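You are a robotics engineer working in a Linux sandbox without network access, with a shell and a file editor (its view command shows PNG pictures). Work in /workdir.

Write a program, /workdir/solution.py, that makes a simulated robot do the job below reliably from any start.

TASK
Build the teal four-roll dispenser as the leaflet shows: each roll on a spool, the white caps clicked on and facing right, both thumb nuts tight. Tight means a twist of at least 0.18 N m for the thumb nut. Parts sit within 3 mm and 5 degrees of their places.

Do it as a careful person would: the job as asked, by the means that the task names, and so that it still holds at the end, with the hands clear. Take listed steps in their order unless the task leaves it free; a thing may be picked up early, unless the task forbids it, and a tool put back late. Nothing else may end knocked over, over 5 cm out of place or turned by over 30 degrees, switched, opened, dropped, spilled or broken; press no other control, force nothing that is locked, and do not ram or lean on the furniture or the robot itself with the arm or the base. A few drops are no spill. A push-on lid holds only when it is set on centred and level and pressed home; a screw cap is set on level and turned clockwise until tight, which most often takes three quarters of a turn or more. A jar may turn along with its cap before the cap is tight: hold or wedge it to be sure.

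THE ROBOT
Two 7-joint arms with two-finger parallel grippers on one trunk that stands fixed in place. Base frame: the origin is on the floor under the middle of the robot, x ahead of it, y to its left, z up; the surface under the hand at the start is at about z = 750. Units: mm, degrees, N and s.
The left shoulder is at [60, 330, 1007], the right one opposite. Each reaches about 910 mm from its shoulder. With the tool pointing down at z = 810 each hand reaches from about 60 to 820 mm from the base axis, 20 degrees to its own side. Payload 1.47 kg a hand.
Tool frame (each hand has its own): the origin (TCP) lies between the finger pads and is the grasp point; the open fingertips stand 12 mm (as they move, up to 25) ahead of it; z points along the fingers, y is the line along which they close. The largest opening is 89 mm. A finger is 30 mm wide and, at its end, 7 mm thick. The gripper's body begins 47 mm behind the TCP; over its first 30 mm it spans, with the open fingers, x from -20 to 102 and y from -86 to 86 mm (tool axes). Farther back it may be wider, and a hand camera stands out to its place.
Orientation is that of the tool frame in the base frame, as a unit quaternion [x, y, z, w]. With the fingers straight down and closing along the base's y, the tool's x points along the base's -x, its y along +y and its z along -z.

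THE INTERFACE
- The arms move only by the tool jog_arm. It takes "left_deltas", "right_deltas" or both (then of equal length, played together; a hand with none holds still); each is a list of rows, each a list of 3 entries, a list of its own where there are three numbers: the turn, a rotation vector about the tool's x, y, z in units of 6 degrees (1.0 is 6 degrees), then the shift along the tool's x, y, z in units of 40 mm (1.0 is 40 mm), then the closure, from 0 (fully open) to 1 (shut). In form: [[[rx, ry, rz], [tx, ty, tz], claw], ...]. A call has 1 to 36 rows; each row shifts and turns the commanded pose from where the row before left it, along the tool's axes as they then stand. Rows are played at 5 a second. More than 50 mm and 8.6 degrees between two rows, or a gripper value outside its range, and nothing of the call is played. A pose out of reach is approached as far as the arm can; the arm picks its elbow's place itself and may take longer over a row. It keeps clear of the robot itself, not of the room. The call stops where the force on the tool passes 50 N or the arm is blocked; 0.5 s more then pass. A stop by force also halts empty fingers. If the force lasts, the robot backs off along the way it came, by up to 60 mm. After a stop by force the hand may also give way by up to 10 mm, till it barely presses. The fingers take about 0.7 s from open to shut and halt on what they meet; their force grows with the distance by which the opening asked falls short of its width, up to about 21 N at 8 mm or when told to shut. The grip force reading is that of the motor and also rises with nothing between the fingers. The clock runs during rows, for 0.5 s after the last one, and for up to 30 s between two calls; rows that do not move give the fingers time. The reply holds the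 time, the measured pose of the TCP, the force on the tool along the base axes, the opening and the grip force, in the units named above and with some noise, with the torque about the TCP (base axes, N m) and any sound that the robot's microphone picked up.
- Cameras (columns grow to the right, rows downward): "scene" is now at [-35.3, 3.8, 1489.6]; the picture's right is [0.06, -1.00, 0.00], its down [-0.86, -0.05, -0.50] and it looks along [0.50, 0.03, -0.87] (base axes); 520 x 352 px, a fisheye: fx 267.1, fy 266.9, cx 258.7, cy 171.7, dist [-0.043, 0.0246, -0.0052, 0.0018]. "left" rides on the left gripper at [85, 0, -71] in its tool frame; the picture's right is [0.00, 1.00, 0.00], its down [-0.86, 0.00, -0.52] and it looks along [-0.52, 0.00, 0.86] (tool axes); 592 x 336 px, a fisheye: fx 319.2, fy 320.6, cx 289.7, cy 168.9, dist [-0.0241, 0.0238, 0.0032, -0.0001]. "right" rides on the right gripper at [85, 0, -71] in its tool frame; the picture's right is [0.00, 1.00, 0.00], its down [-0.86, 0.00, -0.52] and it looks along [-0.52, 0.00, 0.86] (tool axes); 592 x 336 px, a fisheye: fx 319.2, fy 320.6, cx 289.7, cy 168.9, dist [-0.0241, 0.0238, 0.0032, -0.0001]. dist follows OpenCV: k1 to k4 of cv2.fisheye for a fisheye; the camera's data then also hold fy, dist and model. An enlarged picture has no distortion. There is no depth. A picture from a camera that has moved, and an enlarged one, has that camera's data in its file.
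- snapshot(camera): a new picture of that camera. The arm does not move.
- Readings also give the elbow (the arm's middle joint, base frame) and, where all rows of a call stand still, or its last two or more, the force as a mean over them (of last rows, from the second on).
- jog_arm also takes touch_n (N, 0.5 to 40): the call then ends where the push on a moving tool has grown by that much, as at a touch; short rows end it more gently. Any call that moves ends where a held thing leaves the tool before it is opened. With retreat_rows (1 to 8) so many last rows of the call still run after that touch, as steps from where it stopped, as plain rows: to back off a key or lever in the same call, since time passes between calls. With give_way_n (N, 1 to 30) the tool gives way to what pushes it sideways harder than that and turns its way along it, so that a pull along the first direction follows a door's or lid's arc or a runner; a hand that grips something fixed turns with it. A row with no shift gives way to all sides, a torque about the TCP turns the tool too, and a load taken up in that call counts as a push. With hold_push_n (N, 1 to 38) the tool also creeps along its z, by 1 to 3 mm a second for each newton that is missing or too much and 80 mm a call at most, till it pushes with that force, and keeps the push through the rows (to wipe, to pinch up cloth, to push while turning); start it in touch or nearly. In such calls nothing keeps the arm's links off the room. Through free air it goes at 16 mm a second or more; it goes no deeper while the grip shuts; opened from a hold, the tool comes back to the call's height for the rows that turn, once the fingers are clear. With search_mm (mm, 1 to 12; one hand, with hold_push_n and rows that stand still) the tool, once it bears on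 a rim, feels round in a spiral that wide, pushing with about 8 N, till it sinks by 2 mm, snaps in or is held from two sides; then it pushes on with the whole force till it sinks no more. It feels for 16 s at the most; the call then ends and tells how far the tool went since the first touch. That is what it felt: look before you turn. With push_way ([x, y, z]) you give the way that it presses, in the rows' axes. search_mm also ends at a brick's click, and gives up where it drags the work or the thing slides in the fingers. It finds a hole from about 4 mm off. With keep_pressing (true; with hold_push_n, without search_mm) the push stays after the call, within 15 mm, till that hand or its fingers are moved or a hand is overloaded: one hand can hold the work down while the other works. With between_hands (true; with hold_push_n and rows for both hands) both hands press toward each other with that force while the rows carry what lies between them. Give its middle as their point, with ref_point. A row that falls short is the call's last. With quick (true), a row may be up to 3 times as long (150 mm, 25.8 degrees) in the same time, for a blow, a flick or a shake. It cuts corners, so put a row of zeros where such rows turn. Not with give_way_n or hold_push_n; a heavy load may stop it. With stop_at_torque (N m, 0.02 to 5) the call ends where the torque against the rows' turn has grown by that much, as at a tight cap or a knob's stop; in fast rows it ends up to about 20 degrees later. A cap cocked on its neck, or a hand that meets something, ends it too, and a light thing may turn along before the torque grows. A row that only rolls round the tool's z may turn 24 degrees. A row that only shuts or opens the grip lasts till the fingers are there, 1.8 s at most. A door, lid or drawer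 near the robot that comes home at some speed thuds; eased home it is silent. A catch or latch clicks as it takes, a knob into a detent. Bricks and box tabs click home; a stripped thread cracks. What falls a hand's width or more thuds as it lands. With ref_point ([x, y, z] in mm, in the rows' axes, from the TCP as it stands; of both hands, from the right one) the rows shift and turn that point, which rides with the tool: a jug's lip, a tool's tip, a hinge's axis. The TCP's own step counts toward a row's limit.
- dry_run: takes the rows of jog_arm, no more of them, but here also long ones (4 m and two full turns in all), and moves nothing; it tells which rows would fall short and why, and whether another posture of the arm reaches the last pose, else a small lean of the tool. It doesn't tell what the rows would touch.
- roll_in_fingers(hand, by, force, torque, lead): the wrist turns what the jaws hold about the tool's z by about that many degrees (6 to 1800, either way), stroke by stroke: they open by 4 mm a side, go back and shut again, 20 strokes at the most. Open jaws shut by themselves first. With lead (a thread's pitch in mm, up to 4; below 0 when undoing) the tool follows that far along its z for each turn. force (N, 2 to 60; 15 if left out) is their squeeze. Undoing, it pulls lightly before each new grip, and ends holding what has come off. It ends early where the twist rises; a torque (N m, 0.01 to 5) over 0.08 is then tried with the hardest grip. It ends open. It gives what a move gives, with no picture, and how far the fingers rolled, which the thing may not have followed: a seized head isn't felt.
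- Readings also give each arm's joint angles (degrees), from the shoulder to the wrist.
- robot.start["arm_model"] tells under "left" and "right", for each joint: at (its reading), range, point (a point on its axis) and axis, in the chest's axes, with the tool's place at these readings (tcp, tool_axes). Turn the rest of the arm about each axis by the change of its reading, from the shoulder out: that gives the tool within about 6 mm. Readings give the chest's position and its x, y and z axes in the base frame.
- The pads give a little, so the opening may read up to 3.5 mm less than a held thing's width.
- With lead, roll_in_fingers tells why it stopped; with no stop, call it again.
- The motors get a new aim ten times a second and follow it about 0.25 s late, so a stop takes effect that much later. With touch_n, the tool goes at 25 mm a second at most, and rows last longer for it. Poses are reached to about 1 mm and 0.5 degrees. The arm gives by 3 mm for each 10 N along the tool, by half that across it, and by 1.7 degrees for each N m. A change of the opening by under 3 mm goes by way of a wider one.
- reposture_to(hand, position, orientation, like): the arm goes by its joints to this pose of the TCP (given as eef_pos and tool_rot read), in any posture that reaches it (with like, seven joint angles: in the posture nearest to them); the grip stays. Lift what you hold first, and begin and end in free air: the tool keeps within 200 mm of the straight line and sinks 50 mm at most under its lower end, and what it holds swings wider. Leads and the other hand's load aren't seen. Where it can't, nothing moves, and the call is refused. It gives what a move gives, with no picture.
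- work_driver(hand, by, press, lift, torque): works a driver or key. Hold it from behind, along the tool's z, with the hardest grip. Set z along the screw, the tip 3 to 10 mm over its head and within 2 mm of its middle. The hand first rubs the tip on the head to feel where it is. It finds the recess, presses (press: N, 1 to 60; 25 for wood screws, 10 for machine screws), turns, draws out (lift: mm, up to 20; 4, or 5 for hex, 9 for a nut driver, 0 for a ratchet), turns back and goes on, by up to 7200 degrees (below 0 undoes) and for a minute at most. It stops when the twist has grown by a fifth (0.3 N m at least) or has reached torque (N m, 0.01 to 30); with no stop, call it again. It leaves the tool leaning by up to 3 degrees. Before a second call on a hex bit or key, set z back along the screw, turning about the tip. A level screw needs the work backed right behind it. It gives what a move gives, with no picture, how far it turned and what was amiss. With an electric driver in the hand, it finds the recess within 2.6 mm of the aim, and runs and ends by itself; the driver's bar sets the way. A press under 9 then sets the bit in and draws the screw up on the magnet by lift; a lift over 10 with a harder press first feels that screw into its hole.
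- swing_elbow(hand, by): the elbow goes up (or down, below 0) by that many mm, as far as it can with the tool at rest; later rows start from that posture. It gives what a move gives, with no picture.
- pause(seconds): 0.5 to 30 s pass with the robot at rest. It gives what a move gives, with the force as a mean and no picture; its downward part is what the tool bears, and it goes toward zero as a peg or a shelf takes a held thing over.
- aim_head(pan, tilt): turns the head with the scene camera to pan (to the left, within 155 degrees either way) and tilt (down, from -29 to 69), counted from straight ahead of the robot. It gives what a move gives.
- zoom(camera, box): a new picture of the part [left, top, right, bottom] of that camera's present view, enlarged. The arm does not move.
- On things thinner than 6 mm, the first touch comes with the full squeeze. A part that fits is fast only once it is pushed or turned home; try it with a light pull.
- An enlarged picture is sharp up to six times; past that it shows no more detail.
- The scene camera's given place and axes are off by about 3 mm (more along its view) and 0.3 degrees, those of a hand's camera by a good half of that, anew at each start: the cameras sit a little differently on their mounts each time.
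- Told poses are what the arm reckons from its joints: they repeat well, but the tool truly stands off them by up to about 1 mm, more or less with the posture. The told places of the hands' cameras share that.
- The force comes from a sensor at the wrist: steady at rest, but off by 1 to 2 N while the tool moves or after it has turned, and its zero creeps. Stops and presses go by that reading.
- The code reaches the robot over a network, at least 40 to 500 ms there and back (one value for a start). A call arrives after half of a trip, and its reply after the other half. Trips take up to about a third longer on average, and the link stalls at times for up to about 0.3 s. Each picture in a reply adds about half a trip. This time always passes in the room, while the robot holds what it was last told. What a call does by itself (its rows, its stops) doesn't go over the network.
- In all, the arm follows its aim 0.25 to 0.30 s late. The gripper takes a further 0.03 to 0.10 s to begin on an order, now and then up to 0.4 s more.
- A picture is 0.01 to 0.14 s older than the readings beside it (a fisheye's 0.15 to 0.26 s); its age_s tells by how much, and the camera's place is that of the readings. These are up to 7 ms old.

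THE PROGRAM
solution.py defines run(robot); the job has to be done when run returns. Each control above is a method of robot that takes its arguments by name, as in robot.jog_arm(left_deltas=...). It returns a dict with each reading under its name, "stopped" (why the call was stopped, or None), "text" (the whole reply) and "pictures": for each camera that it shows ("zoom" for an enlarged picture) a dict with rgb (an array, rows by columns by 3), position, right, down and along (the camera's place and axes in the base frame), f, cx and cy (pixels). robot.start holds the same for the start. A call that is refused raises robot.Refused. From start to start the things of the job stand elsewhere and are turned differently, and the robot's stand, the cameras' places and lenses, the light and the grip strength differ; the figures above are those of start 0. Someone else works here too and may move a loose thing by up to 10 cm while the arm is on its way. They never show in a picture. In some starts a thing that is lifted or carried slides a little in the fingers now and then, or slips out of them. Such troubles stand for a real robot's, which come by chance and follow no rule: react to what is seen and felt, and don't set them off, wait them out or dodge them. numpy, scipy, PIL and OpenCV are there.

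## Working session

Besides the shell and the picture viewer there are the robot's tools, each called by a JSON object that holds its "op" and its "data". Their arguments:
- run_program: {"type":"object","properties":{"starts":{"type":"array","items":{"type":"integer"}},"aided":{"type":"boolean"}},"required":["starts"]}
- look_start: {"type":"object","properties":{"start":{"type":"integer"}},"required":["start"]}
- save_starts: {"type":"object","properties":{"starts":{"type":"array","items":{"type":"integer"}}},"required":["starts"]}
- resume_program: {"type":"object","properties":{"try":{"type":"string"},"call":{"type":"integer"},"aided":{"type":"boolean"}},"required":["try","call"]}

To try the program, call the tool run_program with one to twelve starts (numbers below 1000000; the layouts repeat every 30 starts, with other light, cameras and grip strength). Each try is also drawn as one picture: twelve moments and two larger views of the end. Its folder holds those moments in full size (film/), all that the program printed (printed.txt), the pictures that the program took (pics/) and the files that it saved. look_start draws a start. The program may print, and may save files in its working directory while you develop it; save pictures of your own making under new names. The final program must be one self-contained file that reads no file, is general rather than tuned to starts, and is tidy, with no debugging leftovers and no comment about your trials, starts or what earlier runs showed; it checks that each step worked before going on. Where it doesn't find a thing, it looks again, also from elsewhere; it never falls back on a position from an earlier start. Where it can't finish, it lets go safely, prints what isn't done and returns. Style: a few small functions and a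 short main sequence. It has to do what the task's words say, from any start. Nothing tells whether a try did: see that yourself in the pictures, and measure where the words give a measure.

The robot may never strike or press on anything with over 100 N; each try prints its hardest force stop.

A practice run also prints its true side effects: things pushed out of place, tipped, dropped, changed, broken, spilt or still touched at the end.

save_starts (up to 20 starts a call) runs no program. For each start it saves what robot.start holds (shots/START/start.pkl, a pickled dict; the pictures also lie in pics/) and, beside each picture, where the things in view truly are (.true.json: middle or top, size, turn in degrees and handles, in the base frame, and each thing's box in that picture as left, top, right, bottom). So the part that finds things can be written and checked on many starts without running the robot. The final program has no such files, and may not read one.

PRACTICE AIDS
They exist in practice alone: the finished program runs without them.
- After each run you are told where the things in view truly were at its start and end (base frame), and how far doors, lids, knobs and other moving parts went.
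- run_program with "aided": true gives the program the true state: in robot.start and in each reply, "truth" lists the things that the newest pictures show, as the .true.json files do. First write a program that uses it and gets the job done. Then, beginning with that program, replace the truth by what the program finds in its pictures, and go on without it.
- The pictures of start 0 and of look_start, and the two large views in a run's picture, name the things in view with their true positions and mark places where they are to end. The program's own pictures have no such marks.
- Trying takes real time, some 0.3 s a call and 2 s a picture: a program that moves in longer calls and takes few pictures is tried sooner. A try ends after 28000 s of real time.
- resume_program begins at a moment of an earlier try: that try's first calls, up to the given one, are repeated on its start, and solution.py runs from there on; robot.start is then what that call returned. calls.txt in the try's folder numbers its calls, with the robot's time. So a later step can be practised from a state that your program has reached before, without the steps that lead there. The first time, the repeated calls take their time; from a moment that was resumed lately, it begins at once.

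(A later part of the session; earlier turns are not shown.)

```bash
cd /workdir && cat src/a_geom.py src/b_kit.py src/c_vision.py
```

```text
"""Builds the four-roll tape dispenser.

The head camera finds the kit by matching models of its parts to the picture. A hand camera looks again
before each grasp, lines the held part up with its seat and checks it there. Units: mm, degrees, N.
"""
import itertools
import re
from dataclasses import dataclass, field, replace
from functools import cached_property, lru_cache
from operator import itemgetter

import cv2
import numpy as np
from scipy.spatial import ConvexHull, KDTree
from scipy.spatial.transform import Rotation

TABLE = 750.0
TRUNK = 150  # the hands stay ahead of this x
WALL = -460  # and left of this y
X, Y, Z = np.eye(3)
inv, norm, first = np.linalg.inv, np.linalg.norm, itemgetter(0)


class Trouble(Exception):
    """A step did not work."""


# ---------------------------------------------------------------- poses (4 x 4)

def shift(*position):
    pose = np.eye(4)
    pose[:3, 3] = np.ravel(position)
    return pose


def turn(rotvec):
    pose = np.eye(4)
    pose[:3, :3] = cv2.Rodrigues(np.radians(rotvec))[0]
    return pose


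def raised(pose, height):
    return shift(height * Z) @ pose


def apply(pose, points):
    return points @ pose[:3, :3].T + pose[:3, 3]


def nudged(pose, step):
    """The pose shifted by step[:3] and turned about its own origin by step[3:]."""
    return shift(pose[:3, 3] + step[:3]) @ turn(step[3:]) @ shift(-pose[:3, 3]) @ pose


def offset(start, end):
    """The step that nudges one pose into another."""
    rotation = Rotation.from_matrix(end[:3, :3] @ start[:3, :3].T)
    return np.r_[end[:3, 3] - start[:3, 3], rotation.as_rotvec(degrees=True)]


def near(one, other, distance, angle=360):
    step = offset(one, other)
    return norm(step[:3]) < distance and norm(step[3:]) < angle


def unit(vectors):
    return vectors / (norm(vectors, axis=-1, keepdims=True) + 1e-9)


def thinned(rows, count):
    return rows[np.random.default_rng(0).permutation(len(rows))[:count]]


# ---------------------------------------------------------------- shapes

def box(xs, ys, zs):
    """All points with these coordinates: the corners of a box, or a grid."""
    return np.stack(np.meshgrid(xs, ys, zs, indexing="ij"), -1).reshape(-1, 3).astype(float)


def disc(radius, low, high, x=0, y=0):
    angles = np.linspace(0, 2 * np.pi, 48 if radius > 15 else 24, endpoint=False)
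    return np.array([[x + radius * np.cos(a), y + radius * np.sin(a), z] for a in angles for z in (low, high)])


def peg(radius, foot, tip, chamfer):
    return np.vstack([disc(radius, foot, tip - np.sign(tip - foot) * chamfer), disc(radius - chamfer, foot, tip)])


def hull_edges(hull, spacing):
    """Samples along the edges of a convex hull: point, direction and the two face normals."""
    rows = []
    for face, corner in itertools.product(range(len(hull.simplices)), range(3)):
        other = hull.neighbors[face, corner]
        normals = hull.equations[[face, other], :3]
        if other > face and normals[0] @ normals[1] < 0.9999:
            a, b = hull.points[np.delete(hull.simplices[face], corner)]
            count = max(1, round(norm(b - a) / spacing))
            rows += [[a + (b - a) * (k + 0.5) / count, unit(b - a), *normals] for k in range(count)]
    return np.array(rows)


def within(hulls, points, margin=0):
    inside = np.zeros(points.shape[:-1], bool)
    for planes in hulls:
        inside |= (points @ planes[:, :-1].T + planes[:, -1]).max(-1) < margin
    return inside


class Shape:
    """Convex solids less convex holes."""

    def __init__(self, solids, holes=(), spacing=2.0):
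        hulls = [ConvexHull(corners) for corners in (*solids, *holes)]
        planes = [np.unique(hull.equations.round(5), axis=0) for hull in hulls]
        self.solids, self.holes = planes[:len(solids)], planes[len(solids):]
        corners = np.vstack(solids)
        self.radius = norm(corners, axis=1).max()

        edges = np.vstack([hull_edges(hull, spacing) for hull in hulls])
        point, along, normal = edges[:, None, 0], edges[:, None, 1], edges[:, None, 2]
        angle = np.radians(np.arange(5, 360, 10))[:, None]
        filled = self.contains(point + 0.2 * (np.cos(angle) * normal + np.sin(angle) * np.cross(along, normal)))
        outside = filled.any(1) & ~filled.all(1)
        self.edges, self.sharp = edges[outside], abs(filled[outside].mean(1) - 0.5) > 0.09

        spans = zip(corners.min(0) + 0.5, corners.max(0) - 0.5)
        grid = box(*(np.linspace(low, high, 2 + int((high - low) / spacing / 3)) for low, high in spans))
        self.inside = grid[self.contains(grid)]
        cloud = np.vstack([self.edges[self.sharp, 0], self.edges[:, 0], self.inside])
        self.cloud = cloud[np.unique(cloud // (2 * spacing), axis=0, return_index=True)[1]]

    def contains(self, points):
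        return within(self.solids, points) & ~within(self.holes, points)

    def hides(self, points, eye):
        """Which of the points the shape hides from the eye."""
        hidden = np.zeros(len(points), bool)
        for planes in self.solids:
            height = points @ planes[:, :3].T + planes[:, 3] + 0.1
            rate = (eye - points) @ planes[:, :3].T + 1e-9
            enter = np.where(rate < 0, -height / rate, 0).max(1).clip(0)
            leave = np.where(rate > 0, -height / rate, 1).min(1).clip(None, 1)
            hit = leave > enter
            share = (enter + (leave - enter) * np.arange(1, 8)[:, None] / 8)[:, hit, None]
            hidden[hit] |= ~within(self.holes, points[hit] + share * (eye - points[hit])).all(0)
        return hidden

    def outline(self, eye):
        """Points and directions of the creases and of the silhouette."""
        facing = np.einsum("nk,njk->nj", eye - self.edges[:, 0], self.edges[:, 2:]) > 0
        return self.edges[self.sharp | (facing[:, 0] != facing[:, 1]), :2]


# ---------------------------------------------------------------- the kit

LEVEL = (20, 20, 0.4, 0.1, 0.1, 20)  # how far a pose may be off: along x, y, z and about them
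LOOSE = (20, 20, 3, 6, 6, 20)
STILL = (1, 1, 1, 1, 1, 1)
HELD = (10, 10, 1.5, 3, 3, 15)  # with the fingers closing along z


def fingertip(opening):
    """How far the fingertips stand ahead of the TCP."""
    return np.sqrt(55 ** 2 - (opening / 2 - 9) ** 2) - 30


@dataclass
class Hold:
    """A place at which the fingers can close across a part."""
    width: float
    pose: np.ndarray  # in the part's frame, the fingers closing along its y
    depth: float = 0  # how far below it the fingers may reach
    pitches: tuple = ()  # of the fingers, for mounting the part; above 0 the camera's side is up
    cost: float = 0
    rights: bool = True  # whether a fallen part can be set upright by it

    def tool(self, pitch, aside, overlap):
        return self.pose @ turn(180 * X) @ turn(pitch * Y) @ shift(aside, 0, overlap - fingertip(self.width))

    def for_mounting(self):
        """Tool poses in the part's frame, each with its cost."""
        for pitch in self.pitches:
            aside, slope = 8 * np.clip(pitch / 15, -1, 1), np.radians(abs(pitch))
            overlap = np.clip((self.depth - (16 - abs(aside)) * np.sin(slope)) / np.cos(slope), 1.5, 18)
            yield self.tool(pitch, aside, overlap), self.cost + abs(pitch) / 8

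    def from_all_sides(self):
        """The same for a fallen part: the more upright it can be set down, the better."""
        for pitch, (aside, overlap) in itertools.product(range(-165, 195, 15), ((0, 9), (-9, 3), (9, 3))):
            if self.rights:
                yield self.tool(pitch, aside, overlap), self.cost + max(abs(pitch - 10) - 40, 0) / 2 - overlap / 2


def tilts(*angles, axes=(Y,)):
    return tuple(angle * unit(axis) for angle in angles for axis in axes)


@dataclass(eq=False)
class Kind:
    name: str
    shape: Shape
    colour: tuple  # logs of red and blue over green, and of green over the picture's median
    spins: tuple = (0, 180)  # turns about its z that leave it the same
    rests: tuple = (0 * Y,)  # the tilts in which it may lie, the usual ones first
    leans: tuple = tilts(40, 75, 115, 150, 180)  # rarer ones, against other things
    perch: float = 0  # how high over the table it usually lies
    holds: tuple = ()
    entry: float = 0  # how deep it goes into its seat
    drop: float = 0  # how far short of its seat it may be let go
    proud: float = 0  # how far short of its seat it stays until it is fastened

    @property
    def spread(self):
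        return LOOSE if self.holds else LEVEL

    @property
    def hover(self):
        """The height over its seat at which it is lined up."""
        return max(self.entry + 12, 35)


def horn(x, foot, shoulder, top):
    """The solid and the notch of a support for the reels."""
    xs = (x - 6.95, x + 6.95)
    solid = np.vstack([box(xs, (-24.8, 24.8), np.unique([foot, shoulder])), box(xs, (-13.8, 13.8), top)])
    funnel = np.vstack([box(xs, (-4.8, 4.8), top - 7.5), box(xs, (-8.1, 8.1), top)])
    return [solid], [funnel, box(xs, (-4.8, 4.8), (top - 15.5, top))]


def base_shape():
    solids = [box((-96.8, 96.8), (-38.2, 111.4), (0, 20)), box((-96.8, 96.8), (88.6, 111.4), (20, 55))]
    solids += [disc(2.9, 55, 69, x, 100) for x in (-70, 70)]
    holes = [box((x - 7.4, x + 7.4), (-25.35, 25.35), (6, 20)) for x in (-43, 0, 43)]
    for solid, notch in (horn(x, 20, 20, 67.8) for x in (-86, 86)):
        solids, holes = solids + solid, holes + notch
    return Shape(solids, holes, 3)


def rack_shape(height, radius):
    return Shape([box((-125, 125), (-14, 14), (0, height))], [disc(radius, 4, height, x) for x in RACK_HOLES], 3)


def blade(half, ys, tip):
    """A layer of a finger, with its rounded tip."""
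    arc = 2.7 * (1 - np.array([[np.cos(a), np.sin(a)] for a in np.radians([0, 30, 60, 90])]))
    return np.vstack([box((-half, half), ys, -39)] + [box((x - half, half - x), ys, tip - z) for x, z in arc])


ROUND = tuple(range(0, 360, 15))
RACK_HOLES = (-105, -35, 35, 105)
WOOD = (0.2, -0.42, 0.2)
BASE = Kind("base", base_shape(), (-0.6, 0.05, -0.1), spins=(0,))
LEAFLET = Kind("leaflet", Shape([box((-214, 214), (-152, 152), (-1, 1))], spacing=6), (0, 0, 0.7), (0,), (60 * X,))
SPOOL_RACK = Kind("spool rack", rack_shape(12, 4.5), WOOD)
CAP_RACK = Kind("cap rack", rack_shape(15, 6.6), WOOD)
SUPPORT_RACK = Kind(
    "support rack", Shape([box((-60, 60), (-35, 35), (0, 11.8))],
                          [box((x - 7.9, x + 7.9), (-26.3, 26.3), (4, 11.8)) for x in (-42, 0, 42)], 3), WOOD)
PLATE_STAND = Kind(
    "plate stand", Shape([box((x - 5, x + 5), (-25, 25), (0, 12)) for x in (-45, 45)]
                         + [box((-40, 40), (-25, -15), (0, 4))], spacing=3), WOOD, spins=(0,))
SUPPORT = Kind(
    "support", Shape(*horn(0, -31, -17, 31)), (0, 0, -0.1), rests=(*tilts(0, 90, 30, 60, 120), 103 * X),
    holds=(Hold(14, shift(14 * Z) @ turn(90 * Z), 17, (-30, -15, 0, 15, 30)), Hold(46, shift(-2 * Z), cost=5),
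           Hold(36, shift(22 * Z), cost=25), Hold(62, turn(90 * X), cost=25),
           *(Hold(70, turn(angle * X) @ shift(4 * Z), cost=35) for angle in (122, -122))),
    leans=tilts(*range(20, 180, 22), axes=(X, X + Y, X - Y)) + tilts(150, 180), perch=4, entry=14, drop=4)
PLATE = Kind(
    "tear plate", Shape([box((-95, 95), (-12.6, 12.6), (-2, 2))], [disc(3.85, -2, 2, x) for x in (-70, 70)]),
    (0, 0, 0.5), rests=(*tilts(0, 15), 40 * X),
    holds=tuple(Hold(24, shift(x * X), depth, (0,), abs(x) / 5 + 7 - depth)
                for x in range(-75, 90, 15) for depth in (7, 3)),
    leans=tilts(7, 25, 35) + tilts(25, 60, 85, axes=(X, 4 * X + Y, 4 * X - Y)), perch=12, entry=14, drop=9)
NUT = Kind(
    "thumb nut", Shape([disc(12.8, -5, 5), disc(7, -10, -5)], [disc(3.05, -10, 5)], 1.5),
    (0.25, -1.1, 0), ROUND, tilts(0, 180, 90, 41),
    holds=(Hold(24.5, np.eye(4), 5, (0, 20, 40)),), entry=10, drop=7.5, proud=5.5)
SPOOL = Kind(
    "spool", Shape([disc(4, -20, -14), disc(24, -14, -10), disc(18.2, -10, 9.4)], [disc(6.15, -1, 9.4)]),
    (0, 0, -0.8), ROUND, tilts(0, 19, 107, 180, 60, 145),
    holds=(Hold(36.4, shift(Z), 8, (-30, -15, 0, 15, 30, 45)), Hold(48, shift(-12 * Z), cost=15)),
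    perch=6, entry=6, drop=2.5)
CAP = Kind(
    "cap", Shape([peg(5.85, -2, -11, 1.5), disc(24, -2, 2), peg(4, 2, 8, 0.8)]),
    (0, 0, 0.7), ROUND, tilts(0, 23, 163, 180, 55, 130), tilts(40, 75, 95, 115, 148),
    holds=(Hold(48, np.eye(4), 4, (-15, 0, 15)), Hold(8, shift(5 * Z), 2.2, (0,), 10)),
    perch=6, entry=9, drop=6, proud=4)
ROLL = Shape([disc(29, -9.5, 9.5)], [disc(18.7, -9.5, 9.5)])
RIM = turn(90 * X) @ shift(21 * Z)  # of a roll that stands on edge
COLOURS = dict(orange=(0.55, -0.9, -0.1), green=(-0.6, -0.37, 0), cream=(0.06, -0.2, 0.6), blue=(-0.4, 0.5, -0.2))
ROLLS = [Kind(f"{name} roll", ROLL, colour, ROUND, tilts(0, 25, 55, 90), tilts(12, 40, 72), entry=19.4, drop=8,
              holds=(Hold(58, shift(Z), 7.5, (-30, -15, 0, 15, 30, 40, 50, 60)), Hold(19, RIM, cost=20)))
         for name, colour in COLOURS.items()]
REEL_HOLDS = (Hold(58, shift(-2 * Z), 8, (-40, -45)), Hold(27.4, RIM, cost=20),
              Hold(58, turn(90 * Y), 10, (-30, -15, 0, 15, 30), rights=False),
              Hold(58, turn(180 * Y), 9, (45, 55), rights=False))
REELS = [Kind(f"{name} reel", ROLL, colour, ROUND, tilts(0, 90, 20, 160, 55, 125), perch=6, holds=REEL_HOLDS,
              entry=30, drop=4) for name, colour in COLOURS.items()]
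FINGER = Kind("finger", Shape([blade(15, (0, 2), -1), blade(16, (2, 7.2), 0), blade(8, (7.2, 14), -9.5)]), (0, 0, -1.2))
KNUCKLE = Kind("knuckle", Shape([[*box((-12, 12), (2, 17), -39), *box((-12, 12), (2, 35), -70)]]), FINGER.colour)

SLOTS = [shift(x, 0, 37) for x in (43, 0, -43)]  # seats in the base's frame
RAIL = shift(0, 100, 57)
STUDS = [shift(x, 100, 69) for x in (70, -70)]
BAYS = [shift(x + 0.2, 0, 56.2) @ turn(-90 * Y) for x in (64.5, 21.5, -21.5, -64.5)]  # from the left, facing the rail
SOCKETS = [shift(x, 0, 26) for x in RACK_HOLES]  # of the spools, in their rack's frame
HUB = shift(-0.5 * Z)  # of a roll, in its spool's frame
BORE = shift(11.9 * Z)  # of a cap, in its roll's frame


@dataclass(eq=False)
class Thing:
    kind: Kind
    pose: np.ndarray = field(default_factory=lambda: np.eye(4))
    fittings: list = field(default_factory=list)  # the things mounted on it, posed in its frame
    strayed: bool = False  # whether it was found away from where it should be

    @property
    def place(self):
        return self.pose[:3, 3]

    def at(self, pose):
        return replace(self, pose=pose)

    def fitted(self):
        return [fitting.at(self.pose @ fitting.pose) for fitting in self.fittings]

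    def pieces(self):
        yield self.kind, self.pose
        for fitting in self.fitted():
            yield from fitting.pieces()

    def cloud(self):
        return np.vstack([apply(pose, kind.shape.cloud) for kind, pose in self.pieces()])

    def bottom(self):
        return self.cloud()[:, 2].min()

    def footing(self):
        """The point under it on the table, or on whatever taller it lies on."""
< truncated lines 342-377 >
...ttings=[
    Thing(SUPPORT, shift(-42 * X)), Thing(SUPPORT, shift(42 * X)), Thing(SUPPORT_RACK, shift(-35 * Z))])


def visible(points, eye, things):
    shown, rays = np.ones(len(points), bool), unit(points - eye)
    for kind, pose in (piece for thing in things for piece in thing.pieces()):
        sight = pose[:3, 3] - eye
        behind = shown & (sight @ sight - (rays @ sight) ** 2 < kind.shape.radius ** 2)
        if behind.any():
            shown[behind] = ~kind.shape.hides(apply(inv(pose), points[behind]), apply(inv(pose), eye))
    return shown


# ---------------------------------------------------------------- seeing

SURE = 0.38  # the least score of a thing that is where it is expected
CERTAIN = 0.55  # and of one that turns up elsewhere


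def camera_pose(picture):
    pose = shift(picture["position"])
    pose[:3, :3] = Rotation.from_matrix(np.array([picture[axis] for axis in ("right", "down", "along")]).T).as_matrix()
    return pose


def lattice(radius, spacing, heights=0):
    span = spacing * np.arange(-(radius // spacing), radius // spacing + 1)
    points = box(span, span, heights)
    return points[norm(points[:, :2], axis=1) <= radius]


class View:
    """An enlarged picture, and the means to match things to it."""

    def __init__(self, picture, correction, foreground=()):
        self.foreground, self.novel = foreground, 1
        self.pose = camera_pose(picture) @ correction
        self.eye = self.pose[:3, 3]
        self.focal = f = picture["f"]
        self.projection = np.array([[f, 0, picture["cx"]], [0, f, picture["cy"]], Z]) @ inv(self.pose)[:3]
        self.light = cv2.GaussianBlur(16 * np.sqrt(picture["rgb"].astype(np.float32) + 4), (0, 0), 0.8)
        red, green, blue = cv2.split(2 * np.log(self.light))
        self.colours = np.dstack([red - green, blue - green, green - np.median(green)])

    def correction(self, seen, true):
        """The change to the camera's pose that would show a thing at its true place."""
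        return inv(self.pose) @ true.pose @ inv(seen.pose) @ self.pose

    def pixels(self, points):
        scaled = apply(self.projection, points)
        return (scaled[..., :2] / scaled[..., 2:].clip(1)).astype(np.float32)

    def pixel_size(self, place):
        return norm(place - self.eye) / self.focal

    def shows(self, points):
        return (abs(self.pixels(points) - len(self.light) / 2) < len(self.light) / 2 - 5).all(-1)

    def sample(self, image, points, shifts):
        """The image's values at the points: a row for each shift."""
        u, v, w = (np.add.outer(np.float32(shifts @ row[:3]), np.float32(points @ row[:3] + row[3]))
                   for row in self.projection)
        return cv2.remap(image, u / w, v / w, cv2.INTER_LINEAR)

    def outline(self, thing, others):
        points, directions = thing.outline(self.eye, [*others, *self.foreground])
        shown = thinned(np.flatnonzero(self.shows(points)), 500)
        return points[shown], directions[shown]

    def showing(self, thing, others):
        """Points in a thing that no other hides."""
        inside = apply(thing.pose, thinned(thing.kind.shape.inside, 50))
        return inside[visible(inside, self.eye, [*others, *self.foreground]) & self.shows(inside)]

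    def whiteness(self, thing, others):
        columns, rows = self.pixels(self.showing(thing, others)).astype(int).T
        return (2 * self.colours[rows, columns, 2] + 0.3).clip(-1, 1)

    @lru_cache(8)
    def edge_field(self, blur):
        """For each pixel the doubled angle of its edge, as a vector that is up to 1 long."""
        light = cv2.GaussianBlur(self.light, (0, 0), blur)
        dx, dy = (cv2.Sobel(light, -1, *order) / 8 for order in ((1, 0), (0, 1)))
        strength = (dx * dx + dy * dy).sum(2, keepdims=True) + 5 / (1 + blur ** 2)
        return np.float32(np.dstack([(dy * dy - dx * dx).sum(2), (-2 * dx * dy).sum(2)]) / strength)

    @lru_cache(12)
    def likeness(self, colour):
        red, blue, brightness = cv2.split(self.colours - np.float32(colour))
        hue = np.hypot(red, blue) / np.float32(0.12 + 0.2 * norm(colour[:2]))
        return np.exp(-hue ** 2 / 2 - (brightness ** 2) ** 2)

    def despite_glare(self, tint):
        """The tint with a floor: glare may hide a thing's colour, though it does not turn it teal."""
        return np.maximum(tint, np.float32(0.4) * (self.likeness(BASE.colour) < 0.4))

    @cached_property
    def table(self):
        """A mask of the table top: the hull of the largest wooden patch."""
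        _, labels, stats, _ = cv2.connectedComponentsWithStats(cv2.erode(np.uint8(self.likeness(WOOD) > 0.35), None))
        patch = cv2.findNonZero(np.uint8(labels == np.r_[0, stats[1:, cv2.CC_STAT_AREA]].argmax()))
        return cv2.fillConvexPoly(np.zeros(labels.shape, np.float32), cv2.convexHull(patch), 1)

    def blot_out(self, image, thing):
        if self.shows(thing.cloud()).any():
            cv2.fillConvexPoly(image, np.int32(cv2.convexHull(self.pixels(thing.cloud()))), 0)

    def discount(self, backdrop):
        """Keeps searches away from what looks the same as in an earlier picture."""
        change = norm(cv2.blur(self.light - backdrop / np.median(backdrop / self.light), (3, 3)), axis=2)
        self.novel = cv2.dilate(np.float32(change > 14), None, iterations=3)

    def unexplained(self, colour, blur, known):
        """The edges, and the likeness to a colour, of what is on the table besides the known things."""
        wood = np.median(self.colours[self.table * self.likeness(WOOD) > 0.35], axis=0)
        red, blue, brightness = cv2.split(self.colours - wood)
        bare = np.exp(-(red ** 2 + blue ** 2) / 0.12 ** 2 - (brightness.clip(0) / 0.35) ** 2)
        edged, tinted = self.table.clip(0.7), self.table.clip(0.15) * (1 - bare) ** 2 * self.novel
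        for thing in (*known, *self.foreground):
            columns, rows = self.pixels(self.outline(thing, ())[0]).round().astype(int).T
            edged[rows, columns] = 0
            for kind, pose in thing.pieces():
                if kind.colour[:2] == colour[:2]:
                    self.blot_out(tinted, Thing(kind, pose))
        edged = cv2.erode(edged, None, iterations=round(1 + blur))
        return self.edge_field(blur) * edged[..., None], self.likeness(colour) * tinted

    def patchiness(self, tint, points):
        """How much more of the tint there is close round each point than farther off."""
        inner, outer = (cv2.blur(tint, (int(width / self.pixel_size(points.mean(0))),) * 2) for width in (45, 110))
        columns, rows = self.pixels(points).clip(0, len(tint) - 1).astype(int).T
        return (inner - 0.8 * outer)[rows, columns] * self.shows(points)

    def scores(self, thing, others, edges, tint, shifts):
        """How well outline and colour agree with the picture, for each shift of the thing."""
        points, directions = (rows[:100 if len(shifts) > 1000 else None] for rows in self.outline(thing, others))
        inside = self.showing(thing, [*others, *thing.fitted()])
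        if len(points) < 20:
            return np.zeros(len(shifts))
        u, v = unit(self.pixels(points + directions) - self.pixels(points)).T
        doubled = np.c_[u * u - v * v, 2 * u * v]
        weights = 1 - doubled @ doubled.mean(0)  # edges that run across most others count more
        along = self.sample(edges, points, shifts).reshape(len(shifts), -1) @ (doubled * weights[:, None]).ravel()
        alike = self.sample(tint, inside, shifts).mean(1) if len(inside) > 3 else 1
        return along / (weights.sum() + 2) * np.sqrt(np.clip(1.5 * alike, 0, 1))

    def score(self, thing, others, tint=None):
        tint = self.likeness(thing.kind.colour) if tint is None else tint
        return self.scores(thing, others, self.edge_field(0.5), tint, np.zeros((1, 3)))[0]

    def nearest_edges(self, points, directions, coarseness):
        """Points of an outline, the way across it, how far that way the picture has an edge, and its weight."""
        reach = 1.5 * np.clip(1.33 / self.pixel_size(points.mean(0)), 2, 5.3) ** coarseness
        across = unit(np.cross(points - self.eye, directions))
        size = apply(inv(self.pose), points)[:, 2, None] / self.focal
        steps = np.arange(-int(2.5 * reach) - 3, int(2.5 * reach) + 4)
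        line = points[:, None] + (across * size)[:, None] * steps[:, None]
        profile = sum(cv2.remap(self.light, self.pixels(line + aside[:, None]), None, cv2.INTER_LINEAR)
                      for aside in (directions * size, -directions * size)) / 2
        slope = norm(profile[:, 2:] - profile[:, :-2], axis=2) * self.shows(line[:, 1:-1])
        before, peak, after = slope[:, :-2], slope[:, 1:-1], slope[:, 2:]
        place = steps[2:-2] + (before - after) / 2 / np.minimum(before - 2 * peak + after, -1e-6)
        peak = np.where((peak >= before) & (peak > after) & (peak > 3), peak, 0)
        best = np.arange(len(points)), (peak.clip(0, 30) * np.exp(-(place / reach) ** 2 / 2)).argmax(1)
        weight = peak[best].clip(0, 20) / 20 / (1 + (place[best] / reach / 0.6) ** 2) / (3 * size[:, 0]) ** 2
        return points, across, place[best] * size[:, 0], weight


def fit(views, thing, others, spread, axes=np.eye(3)):
    """The thing, moved so that its outline lies on the pictures' edges. The spread is along the given axes."""
    prior = np.kron(np.eye(2), axes) / spread
    prior, start = prior @ prior.T, thing.pose
    for coarseness in (1, 0.5, 0):
        outlines = [(view, *outline) for view in views if len((outline := view.outline(thing, others))[0]) >= 20]
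        back = inv(thing.pose)
        for _ in range(4 if outlines else 0):
            moved = thing.pose @ back
            edges = [view.nearest_edges(apply(moved, points), directions @ moved[:3, :3].T, coarseness)
                     for view, points, directions in outlines]
            points, across, distance, weight = map(np.concatenate, zip(*edges))
            slopes = np.c_[across, np.radians(np.cross(points - thing.place, across))]
            step = np.linalg.solve(slopes.T * weight @ slopes + prior,
                                   slopes.T @ (weight * distance) - prior @ offset(start, thing.pose))
            thing = thing.at(nudged(thing.pose, step))
    return thing


def match(views, tints, thing, others, spread, axes=np.eye(3)):
    """The score of a thing once it is fitted, and the fitted thing. The views may disagree a little."""
    fits = [fit(views, thing, others, spread, axes)]
    if len(views) > 1:
        joint = fit(views, fits[0], others, spread, axes)
        fits = [fit([view], joint, others, STILL) for view in views]
    return np.mean([view.score(it, others, tint) for view, tint, it in zip(views, tints, fits)]), fits[-1]


def reversed_reel(views, reel, others):
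    """Whether the pictures show the dark spool where the white cap should be."""
    roll, (spool, cap) = Thing(reel.kind, reel.pose), reel.fitted()
    votes = np.hstack([view.whiteness(spool, [roll, cap, *others]) for view in views]
                      + [-view.whiteness(cap, [roll, spool, *others]) for view in views])
    return votes.sum() > 0.3 * len(votes) + 2


def likeliest(views, others, matches):
    """The best match among those that lie the way that accounts for the most edges."""
    edges = [score * sum(len(view.outline(thing, others)[0]) for view in views) ** 0.4 for score, thing in matches]
    axis = matches[np.argmax(edges)][1].pose[:3, 2]
    score, thing = max((it for it in matches if it[1].pose[:3, 2] @ axis > 0.7), key=first)
    if thing.kind in REELS and reversed_reel(views, thing, others):
        thing = thing.at(thing.pose @ turn(180 * X))
    return score, thing


def search(views, fields, guesses, shifts, others, count):
    """The most promising among the guesses at a thing's pose, with all the shifts tried."""
    apart = min(norm(shifts, axis=1).max() / 6, 20)
    scores = sum(np.array([view.scores(guess, others, *field, shifts) for guess in guesses])
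                 for view, field in zip(views, fields))
    for _ in range(count):
        guess, spot = np.unravel_index(scores.argmax(), scores.shape)
        yield guesses[guess].at(shift(shifts[spot]) @ guesses[guess].pose)
        scores[max(guess - 2, 0):guess + 3, norm(shifts - shifts[spot], axis=1) < apart] = -1


def find(views, thing, others, footing, radius):
    """The best score and match for a thing within a radius of a point. Several views tell its height too."""
    kind, size = thing.kind, views[0].pixel_size(footing)
    solid = len(views) > 1 and bool(kind.holds)
    shiny = solid and kind is NUT  # its highlights call for sharp edges and the right colour
    spacing = max(3 if solid else 2, kind.shape.radius / 30, radius / 100)
    fields = [view.unexplained(kind.colour, round(spacing / size / (3.5 if shiny else 2), 1), others) for view in views]
    tints = [view.despite_glare(tint) if solid and not shiny else tint for view, (_, tint) in zip(views, fields)]
    shifts, found = lattice(radius, spacing, range(-4, 76, 4) if solid else 0), []
    if kind.holds:
        patches = sum(view.patchiness(tint, footing + 10 * Z + shifts) for view, (_, tint) in zip(views, fields))
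        shifts = shifts[np.argsort(-patches)[:3000]]
    for rarity, rests in enumerate([[tilt] for tilt in kind.rests] + ([kind.leans] if solid else [])):
        count = 2 if rarity and len(rests) == 1 else 6
        for guess in search(views, fields, list(thing.resting(footing, *rests)), shifts, (), count):
            guess = guess.surfaced(others, views[0].eye) if kind.holds and not solid else guess
            score, fitted = match(views, tints, guess, others, kind.spread)
            doubt = max(2 * fitted.overlap(others) - 0.3, 0) if solid else 0.03 * size * min(rarity, 2) ** 2
            found.append((score - doubt, fitted))
    if radius > 30 and not solid:
        best = max(found, key=first)
        return max(best, find(views, thing, others, best[1].footing(), 30), key=first)
    return likeliest(views, others, found)


def track(views, thing, others, spread, axes=np.eye(3), turns=(0,)):
    """The best score and match for a thing that may have slid a little square to the last of the axes."""
    tints = [view.despite_glare(view.likeness(thing.kind.colour)) for view in views]
    fields = [(view.edge_field(round(0.8 / view.pixel_size(thing.place), 1)), tint) for view, tint in zip(views, tints)]
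    guesses = [thing.at(nudged(thing.pose, np.r_[0 * Z, angle * axes[:, 2]])) for angle in turns]
    slid = [match(views, tints, guess, others, spread, axes)
            for guess in search(views, fields, guesses, lattice(15, 1.5) @ axes.T, others, 3)]
    edge_on = thing.kind is SUPPORT and len(views) == 1  # its depth and pitch hardly show
    score, unmoved = match(views, tints, thing, others, *([LEVEL] if edge_on else [spread, axes]))
    return max((score + (0.12 if edge_on else 0.02), unmoved), *slid, key=first)
```

```bash
cd /workdir && cat src/d_arm.py src/f_job.py
```

```text
# ---------------------------------------------------------------- the arms

WIDEST = 89
SLACK = 12  # how much wider than a part the fingers open
PARKED = {"left": (0, -10, 0, 110, 0, 80, -70), "right": (12, 0, 0, 55, 0, 80, 0)}  # out of the head's view
USUAL = {"left": (0, 20, 0, 80, 0, 70, 0), "right": (20, 20, -20, 80, 0, 70, 0)}  # the right elbow leans off the wall
JOINT_MARGINS = [(8, 80, 8, 45, 8, 8, -999), (-8, -8, -8, -25, -8, -8, 999)]  # at the low and high end of each range


def gripper_boxes(opening, held):
    """Low and high corners of boxes round a finger, its rib and linkage, body, wrist, camera and load."""
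    side, tip = opening / 2, fingertip(opening)
    boxes = [[(-16, side, tip - 40), (16, side + 7.2, tip)], [(-8, side, tip - 45), (8, side + 14, tip - 10)],
             [(-18, 0, -80), (18, side + 32, tip - 42)], [(-18, 0, -80), (18, side + 52, tip - 57)],
             [(-28, 0, -77), (39, 54, -44)], [(-57, 0, -290), (57, 57, -77)], [(0, -16, -100), (108, 16, -64)]]
    return np.float32(boxes + ([[held.cloud().min(0), held.cloud().max(0)]] if held else []))


def corners(boxes):
    return np.vstack([box((low[0], high[0]), (-high[1], high[1]), (low[2], high[2])) for low, high in boxes])


def clearances(boxes, pose, cloud):
    """How far each box, or its mirror image, keeps from the points with the tool at a pose."""
    points = np.float32(apply(inv(pose), cloud)).T.copy()
    points[1] = abs(points[1])
    return np.array([np.maximum(low - points, points - high).max(0).min() for low, high in boxes[..., None]])


def backed(pose, distance):
    """A tool pose drawn back as nearly upward as the fingers can slide off a part."""
    side = pose[:3, 1]
    return shift(distance * unit(Z - side[2] * side)) @ pose


def white_of(rgb):
    """A camera's colour cast: the colour of the palest things in one of its pictures."""
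    pixels = rgb[rgb.max(2) < 250] + 4.0
    pixels = pixels[pixels[:, 2] >= np.percentile(pixels[:, 2], 90)]
    return np.median(pixels / pixels[:, 1:2], axis=0)


def enlarged(robot, camera, share=1.0):
    """A new picture, free of colour cast, of a square that takes up a share of the height of a camera's view."""
    wide = robot.start["pictures"][camera]["rgb"]
    size, white = np.array(wide.shape[1::-1]), white_of(wide)
    square = np.r_[size - share * size[1], size + share * size[1]] / 2
    picture = robot.zoom(camera=camera, box=square.astype(int).tolist())["pictures"]["zoom"]
    return {**picture, "rgb": (picture["rgb"] / white).clip(0, 255 / white.max())}


class Arm:
    def __init__(self, robot, side):
        self.robot, self.side = robot, side
        self.model = {name: np.array(values) for name, values in robot.start["arm_model"][side].items()}
        self.chest = shift(robot.start["chest position"])
        self.held = None  # the thing in the fingers, posed in the tool's frame
        self.taken_from = None  # where it can be put back
        self.handicap = 3 * (side == "right")  # added to the cost of its moves
        self.clicked = False  # whether the cap of the reel in the making has been heard to click
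        self.width = WIDEST
        self.read(robot.start)
        self.aim, self.opening = self.pose, WIDEST  # as last commanded
        self.mount = inv(self.pose) @ camera_pose(robot.start["pictures"][side])
        self.correction = np.eye(4)

    def read(self, reply):
        self.pose = shift(reply[f"{self.side}_eef_pos"])
        self.pose[:3, :3] = Rotation.from_quat(reply[f"{self.side}_tool_rot"]).as_matrix()
        before, self.width = self.width, reply[f"{self.side}_grip_width"]
        self.joints = np.array(reply[f"{self.side}_joint angles"])
        self.clicked |= bool(re.search("heard.*snap", reply["text"]))
        if reply["stopped"]:
            self.aim = self.pose
        if self.held and self.width < 2:
            self.held = None
            raise Trouble("it slipped out of the fingers")
        if self.held and abs(self.width - before) > 5:
            self.held.pose, self.taken_from = nudged(self.held.pose, np.r_[10 * Z, 90 * X]), None
            raise Trouble("it tipped over in the fingers")
        return reply

    def forward(self, joints):
        """The tool's poses for rows of joint angles, how they change with each angle, and the joints' places."""
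        poses, axes, pivots = np.tile(self.chest, (len(joints), 1, 1)), [], []
        for axis, point, angles in zip(self.model["axis"], self.model["point"], (joints - self.model["at"]).T):
            axes.append(poses[:, :3, :3] @ axis)
            pivots.append(poses[:, :3] @ np.r_[point, 1])
            poses[:, :3, :3] @= Rotation.from_rotvec(np.outer(angles, axis), degrees=True).as_matrix()
            poses[:, :3, 3] = pivots[-1] - poses[:, :3, :3] @ point
        poses = poses @ shift(self.model["tcp"])
        poses[:, :3, :3] @= self.model["tool_axes"].T
        slopes = np.dstack([np.radians(np.cross(axes, poses[:, :3, 3] - pivots)), axes])
        return poses, slopes.swapaxes(0, 1), pivots

    def elbow_room(self, joints, cloud):
        """The room that the forearm has to spare from tall things and from the wall, for rows of joint angles."""
        pivots, tall = self.forward(joints)[2], cloud[cloud[:, 2] > TABLE + 200]
        forearms = np.linspace(pivots[3], pivots[5], 5)
        return np.minimum(KDTree(tall).query(forearms)[0] - 115, forearms[..., 1] - WALL - 130).min(0)

    def solve(self, goals, likes=None):
        """Joint angles for tool poses, how far the tool has to lean to get there, and the poses with that lean."""
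        if likes is None:
            x, y, _ = (goals[:, :3, 3] - 250 * goals[:, :3, 2] - self.model["point"][0]).T
            likes = np.tile(np.array(USUAL[self.side], float), (len(goals), 1))
            likes[:, 0] += np.degrees(np.arctan2(y, x)) * self.model["axis"][0, 2]
        low, high = self.model["range"].T + JOINT_MARGINS
        joints, weights = likes, np.repeat([1, 0.5], 3)
        bias = np.array([0, 0, 1e-3, 0, 5e-5, 0, 0])
        for _ in range(30):
            poses, slopes, _ = self.forward(joints)
            lean = Rotation.from_matrix(goals[:, :3, :3] @ poses[:, :3, :3].swapaxes(1, 2)).as_rotvec(degrees=True)
            miss = np.c_[goals[:, :3, 3] - poses[:, :3, 3], lean]
            beyond = joints.clip(low, high) - joints
            stiffness = np.eye(7) * (0.005 + bias + 10 * (beyond != 0))[:, None]
            pull = np.einsum("njk,nk->nj", slopes, miss * weights ** 2) + bias * (likes - joints) + 10 * beyond
            step = np.linalg.solve(slopes * weights ** 2 @ slopes.swapaxes(1, 2) + stiffness, pull[..., None])[..., 0]
            joints = joints + step / (abs(step).max(1, keepdims=True) / 30).clip(1)
        joints[:, 6] = (joints[:, 6] + 180) % 360 - 180
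        poses[:, :3, 3], leans = goals[:, :3, 3], norm(miss, axis=1)
        return joints, leans, np.where(leans[:, None, None] < 0.5, goals, poses)

    def posture(self, goal, like=None):
        """Goes by the joints to a pose close by."""
        joints, _, poses = self.solve(goal[None], (self.joints if like is None else like)[None])
        self.aim = poses[0]
        reply = self.read(self.robot.reposture_to(
            hand=self.side, position=goal[:3, 3].tolist(), like=joints[0].tolist(),
            orientation=Rotation.from_matrix(self.aim[:3, :3]).as_quat().tolist()))
        if reply["stopped"]:
            self.handicap += 20 * ("blocked" in reply["stopped"])
            raise Trouble(reply["stopped"])

    def travel(self, goal, cloud, joints=None):
        """Goes to a pose at the lowest level at which hand and load clear the points."""
        joints = self.solve(goal[None])[0][0] if joints is None else joints
        legs = 1 + int(max(norm(offset(self.pose, goal)[:3]) / 130, abs(joints - self.joints)[:6].max() / 22))
        postures = np.linspace(self.joints, joints, 12 * legs + 1)
        poses, boxes = self.forward(postures)[0], gripper_boxes(self.width, self.held)
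        poses[[0, -1]] = self.pose, goal
        for level in np.arange(poses[[0, -1], 2, 3].min(), TABLE + 400, 15):
            poses[:, 2, 3] = poses[:, 2, 3].clip(level)
            if all(apply(pose, corners(boxes))[:, 2].min() > TABLE + 15 and clearances(boxes, pose, cloud).min() > 16
                   for pose in poses):
                break
        for pose, like in zip(poses[::12], postures[::12]):
            if not near(pose, self.pose, 5, 5) and not near(pose, goal, 5, 15):
                self.posture(pose, like)
        self.posture(goal, joints)

    def park(self, cloud):
        joints = np.array(PARKED[self.side], float)
        goal = self.forward(joints[None])[0][0]
        if not near(self.pose, goal, 20, 10):
            self.travel(goal, cloud, joints)

    def jog(self, goal, pace=15, rest=0, **options):
        """Goes straight to a pose, by the pace in each row, and rests for some rows."""
        step = offset(self.aim, goal)
        count = 1 + int(max(norm(step[:3]) / pace, norm(step[3:]) / 8))
        poses = [nudged(self.aim, share * step) for share in np.linspace(0, 1, min(count, 36 - rest) + 1)] + [goal] * rest
        steps = [offset(np.eye(4), inv(before) @ after) for before, after in zip(poses, poses[1:])]
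        rows = [[(step[3:] / 6).tolist(), (step[:3] / 40).tolist(), 1 - self.opening / WIDEST] for step in steps]
        self.aim = goal
        return self.read(self.robot.jog_arm(**{f"{self.side}_deltas": rows}, **options))

    def grip(self, opening):
        self.opening = min(opening, WIDEST)
        if abs(self.width - self.opening) > 1:
            self.jog(self.aim, rest=1)

    def press(self, force, **options):
        """Presses straight down."""
        self.jog(self.aim, rest=7, hold_push_n=force, push_way=(-self.aim[2, :3]).tolist(), **options)
        self.aim = self.pose

    def rise(self, height):
        """Draws the hand up. Pressed fingertips coming free can cut that short; so does a part that is stuck."""
        goal = backed(self.aim, height)
        for _ in range(3):
            reply = self.jog(goal, touch_n=6) if self.held else self.jog(goal)
            if self.held and reply[f"{self.side}_force"][2] < -6:
                self.release()
                raise Trouble("it is stuck")
            if not reply["stopped"]:
                break

    def release(self):
        self.held = None
        self.grip(self.width + SLACK - 2)
        self.rise(50)

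    def both(self, kind):
        """The two fingers, or the two knuckles."""
        finger = shift(0, self.width / 2, fingertip(self.width))
        return Thing(kind, self.pose @ finger, [Thing(kind, inv(finger) @ turn(180 * Z) @ finger)])

    def look(self):
        self.read(self.robot.pause(seconds=0.6))
        picture = enlarged(self.robot, self.side)
        self.pose = camera_pose(picture) @ inv(self.mount)
        return View(picture, self.correction, [self.both(KNUCKLE), self.both(FINGER)])

    def calibrate(self):
        """Finds how the hand's camera really sits, from the sight of the fingers."""
        self.grip(50)
        view = self.look()
        seen = fingers = view.foreground.pop()
        for _ in range(2):
            seen = track([view], seen, (), (3, 3, 3, 0.02, 0.02, 0.02), view.pose[:3, :3])[1]
        self.correction = self.correction @ view.correction(seen, fingers)




# ---------------------------------------------------------------- the job

TRIES = 20


def reach(bench, arm, part, pose, opening):
    """Brings the hand down to a pose given in the frame of an upright round part."""
    poses = spun(shift(part.place), part.kind) @ pose
    pose = poses[bench.easiest([arm], poses, opening, bench.cloud(part))[1]]
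    arm.grip(opening)
    bench.move(arm, raised(pose, 30))
    arm.jog(pose, pace=4, touch_n=8)


def tighten(bench, arm, nut):
    hold, = NUT.holds
    reach(bench, arm, nut, hold.tool(0, 0, hold.depth), hold.width + SLACK)
    for _ in range(5):
        reply = arm.read(bench.robot.roll_in_fingers(hand=arm.side, by=1200, lead=1, torque=0.22))
        arm.aim = arm.pose
        if "rose to the torque" in reply["text"]:
            return arm.rise(50)
    raise Trouble("it does not get tight")


def install(bench, kind, seat):
    """Mounts a part on the base."""
    bench.survey()
    part, arm = mount(bench, bench.locate(kind), *bench.locate(BASE), seat)
    if kind is NUT:
        tighten(bench, arm, part)
        check(bench, arm, part, bench.base, seat)
    bench.things.remove(part)
    bench.base.fittings.append(part.at(seat))


def rack_spools(bench):
    """Stands each spool that lies about in the nearest free hole of the rack."""
    spools = bench.locate(SPOOL)
    for k, spool in enumerate(spools):
        gaps = norm([(bench.rack.pose @ SOCKETS)[:, :3, 3] - other.place for other in spools], axis=2)
        if gaps[k].min() > 8 or spool.strayed and not bench.covered(spool):
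            mount(bench, [spool], bench.rack, SOCKETS[(gaps[k] + 999 * (np.delete(gaps, k, 0) < 8).any(0)).argmin()])
    return spools


def click_cap(bench, roll):
    """Puts a cap on the spool in a roll, and presses it home with the fingertips."""
    cap, arm = mount(bench, bench.locate(CAP), roll, BORE)
    reach(bench, arm, cap, shift((5 + fingertip(14)) * Z) @ turn(180 * X), 14)
    arm.press(20)
    arm.rise(50)
    if not bench.clicked:
        bench.lose(cap)
        raise Trouble("the cap did not click")
    return cap


def build_reel(bench, reel_kind, roll_kind):
    """Puts a roll on the nearest spool in the rack, and a cap on that."""
    bench.survey()
    roll, = bench.locate(roll_kind)
    spool = min(rack_spools(bench), key=lambda spool: norm(roll.place - spool.place))
    if roll.strayed or not near(roll.pose, spool.pose, 5):
        mount(bench, [roll], spool, HUB)
    cap = click_cap(bench, roll)
    reel = Thing(reel_kind, roll.pose, [Thing(SPOOL, inv(HUB)), Thing(CAP, BORE)])
    bench.things = [*bench.besides(roll, spool, cap), reel]
    for arm in bench.arms:
        arm.clicked = False


def let_go(bench):
    """Puts down what a hand still holds, and takes the hands off the work."""
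    for arm in bench.arms:
        if arm.held and (arm.taken_from is None or bench.setbacks > 2):
            stand_up(bench, arm)
        elif arm.held:
            set_down(bench, arm, arm.taken_from @ inv(arm.held.pose))
        elif arm.pose[2, 3] < TABLE + 100:
            arm.release()
    bench.park()


def attempt(bench, name, step, *arguments):
    """Tries a step till it works. Tells whether it did."""
    for bench.setbacks in range(TRIES):
        try:
            if bench.setbacks:
                let_go(bench)
            step(bench, *arguments)
            return True
        except (Trouble, bench.robot.Refused, ValueError, cv2.error) as trouble:
            print(f"{name}: {trouble}")
    return False


def leaflet():
    """The steps, in the leaflet's order."""
    steps = [("finding the kit", Bench.take_stock)]
    steps += [(f"support {n}", install, SUPPORT, slot) for n, slot in enumerate(SLOTS, 1)]
    steps += [("tear plate", install, PLATE, RAIL)]
    steps += [(f"thumb nut {n}", install, NUT, stud) for n, stud in enumerate(STUDS, 1)]
    for roll, reel, bay in zip(ROLLS, REELS, BAYS):
        steps += [(f"making the {reel.name}", build_reel, reel, roll), (f"hanging the {reel.name}", install, reel, bay)]
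    return steps


def run(robot):
    bench, steps = Bench(robot), leaflet()
    while steps and attempt(bench, *steps[0]):
        steps.pop(0)
    attempt(bench, "clearing the hands", let_go)
    print("Not done: " + ", ".join(map(first, steps)) if steps else "The dispenser is built.")
```

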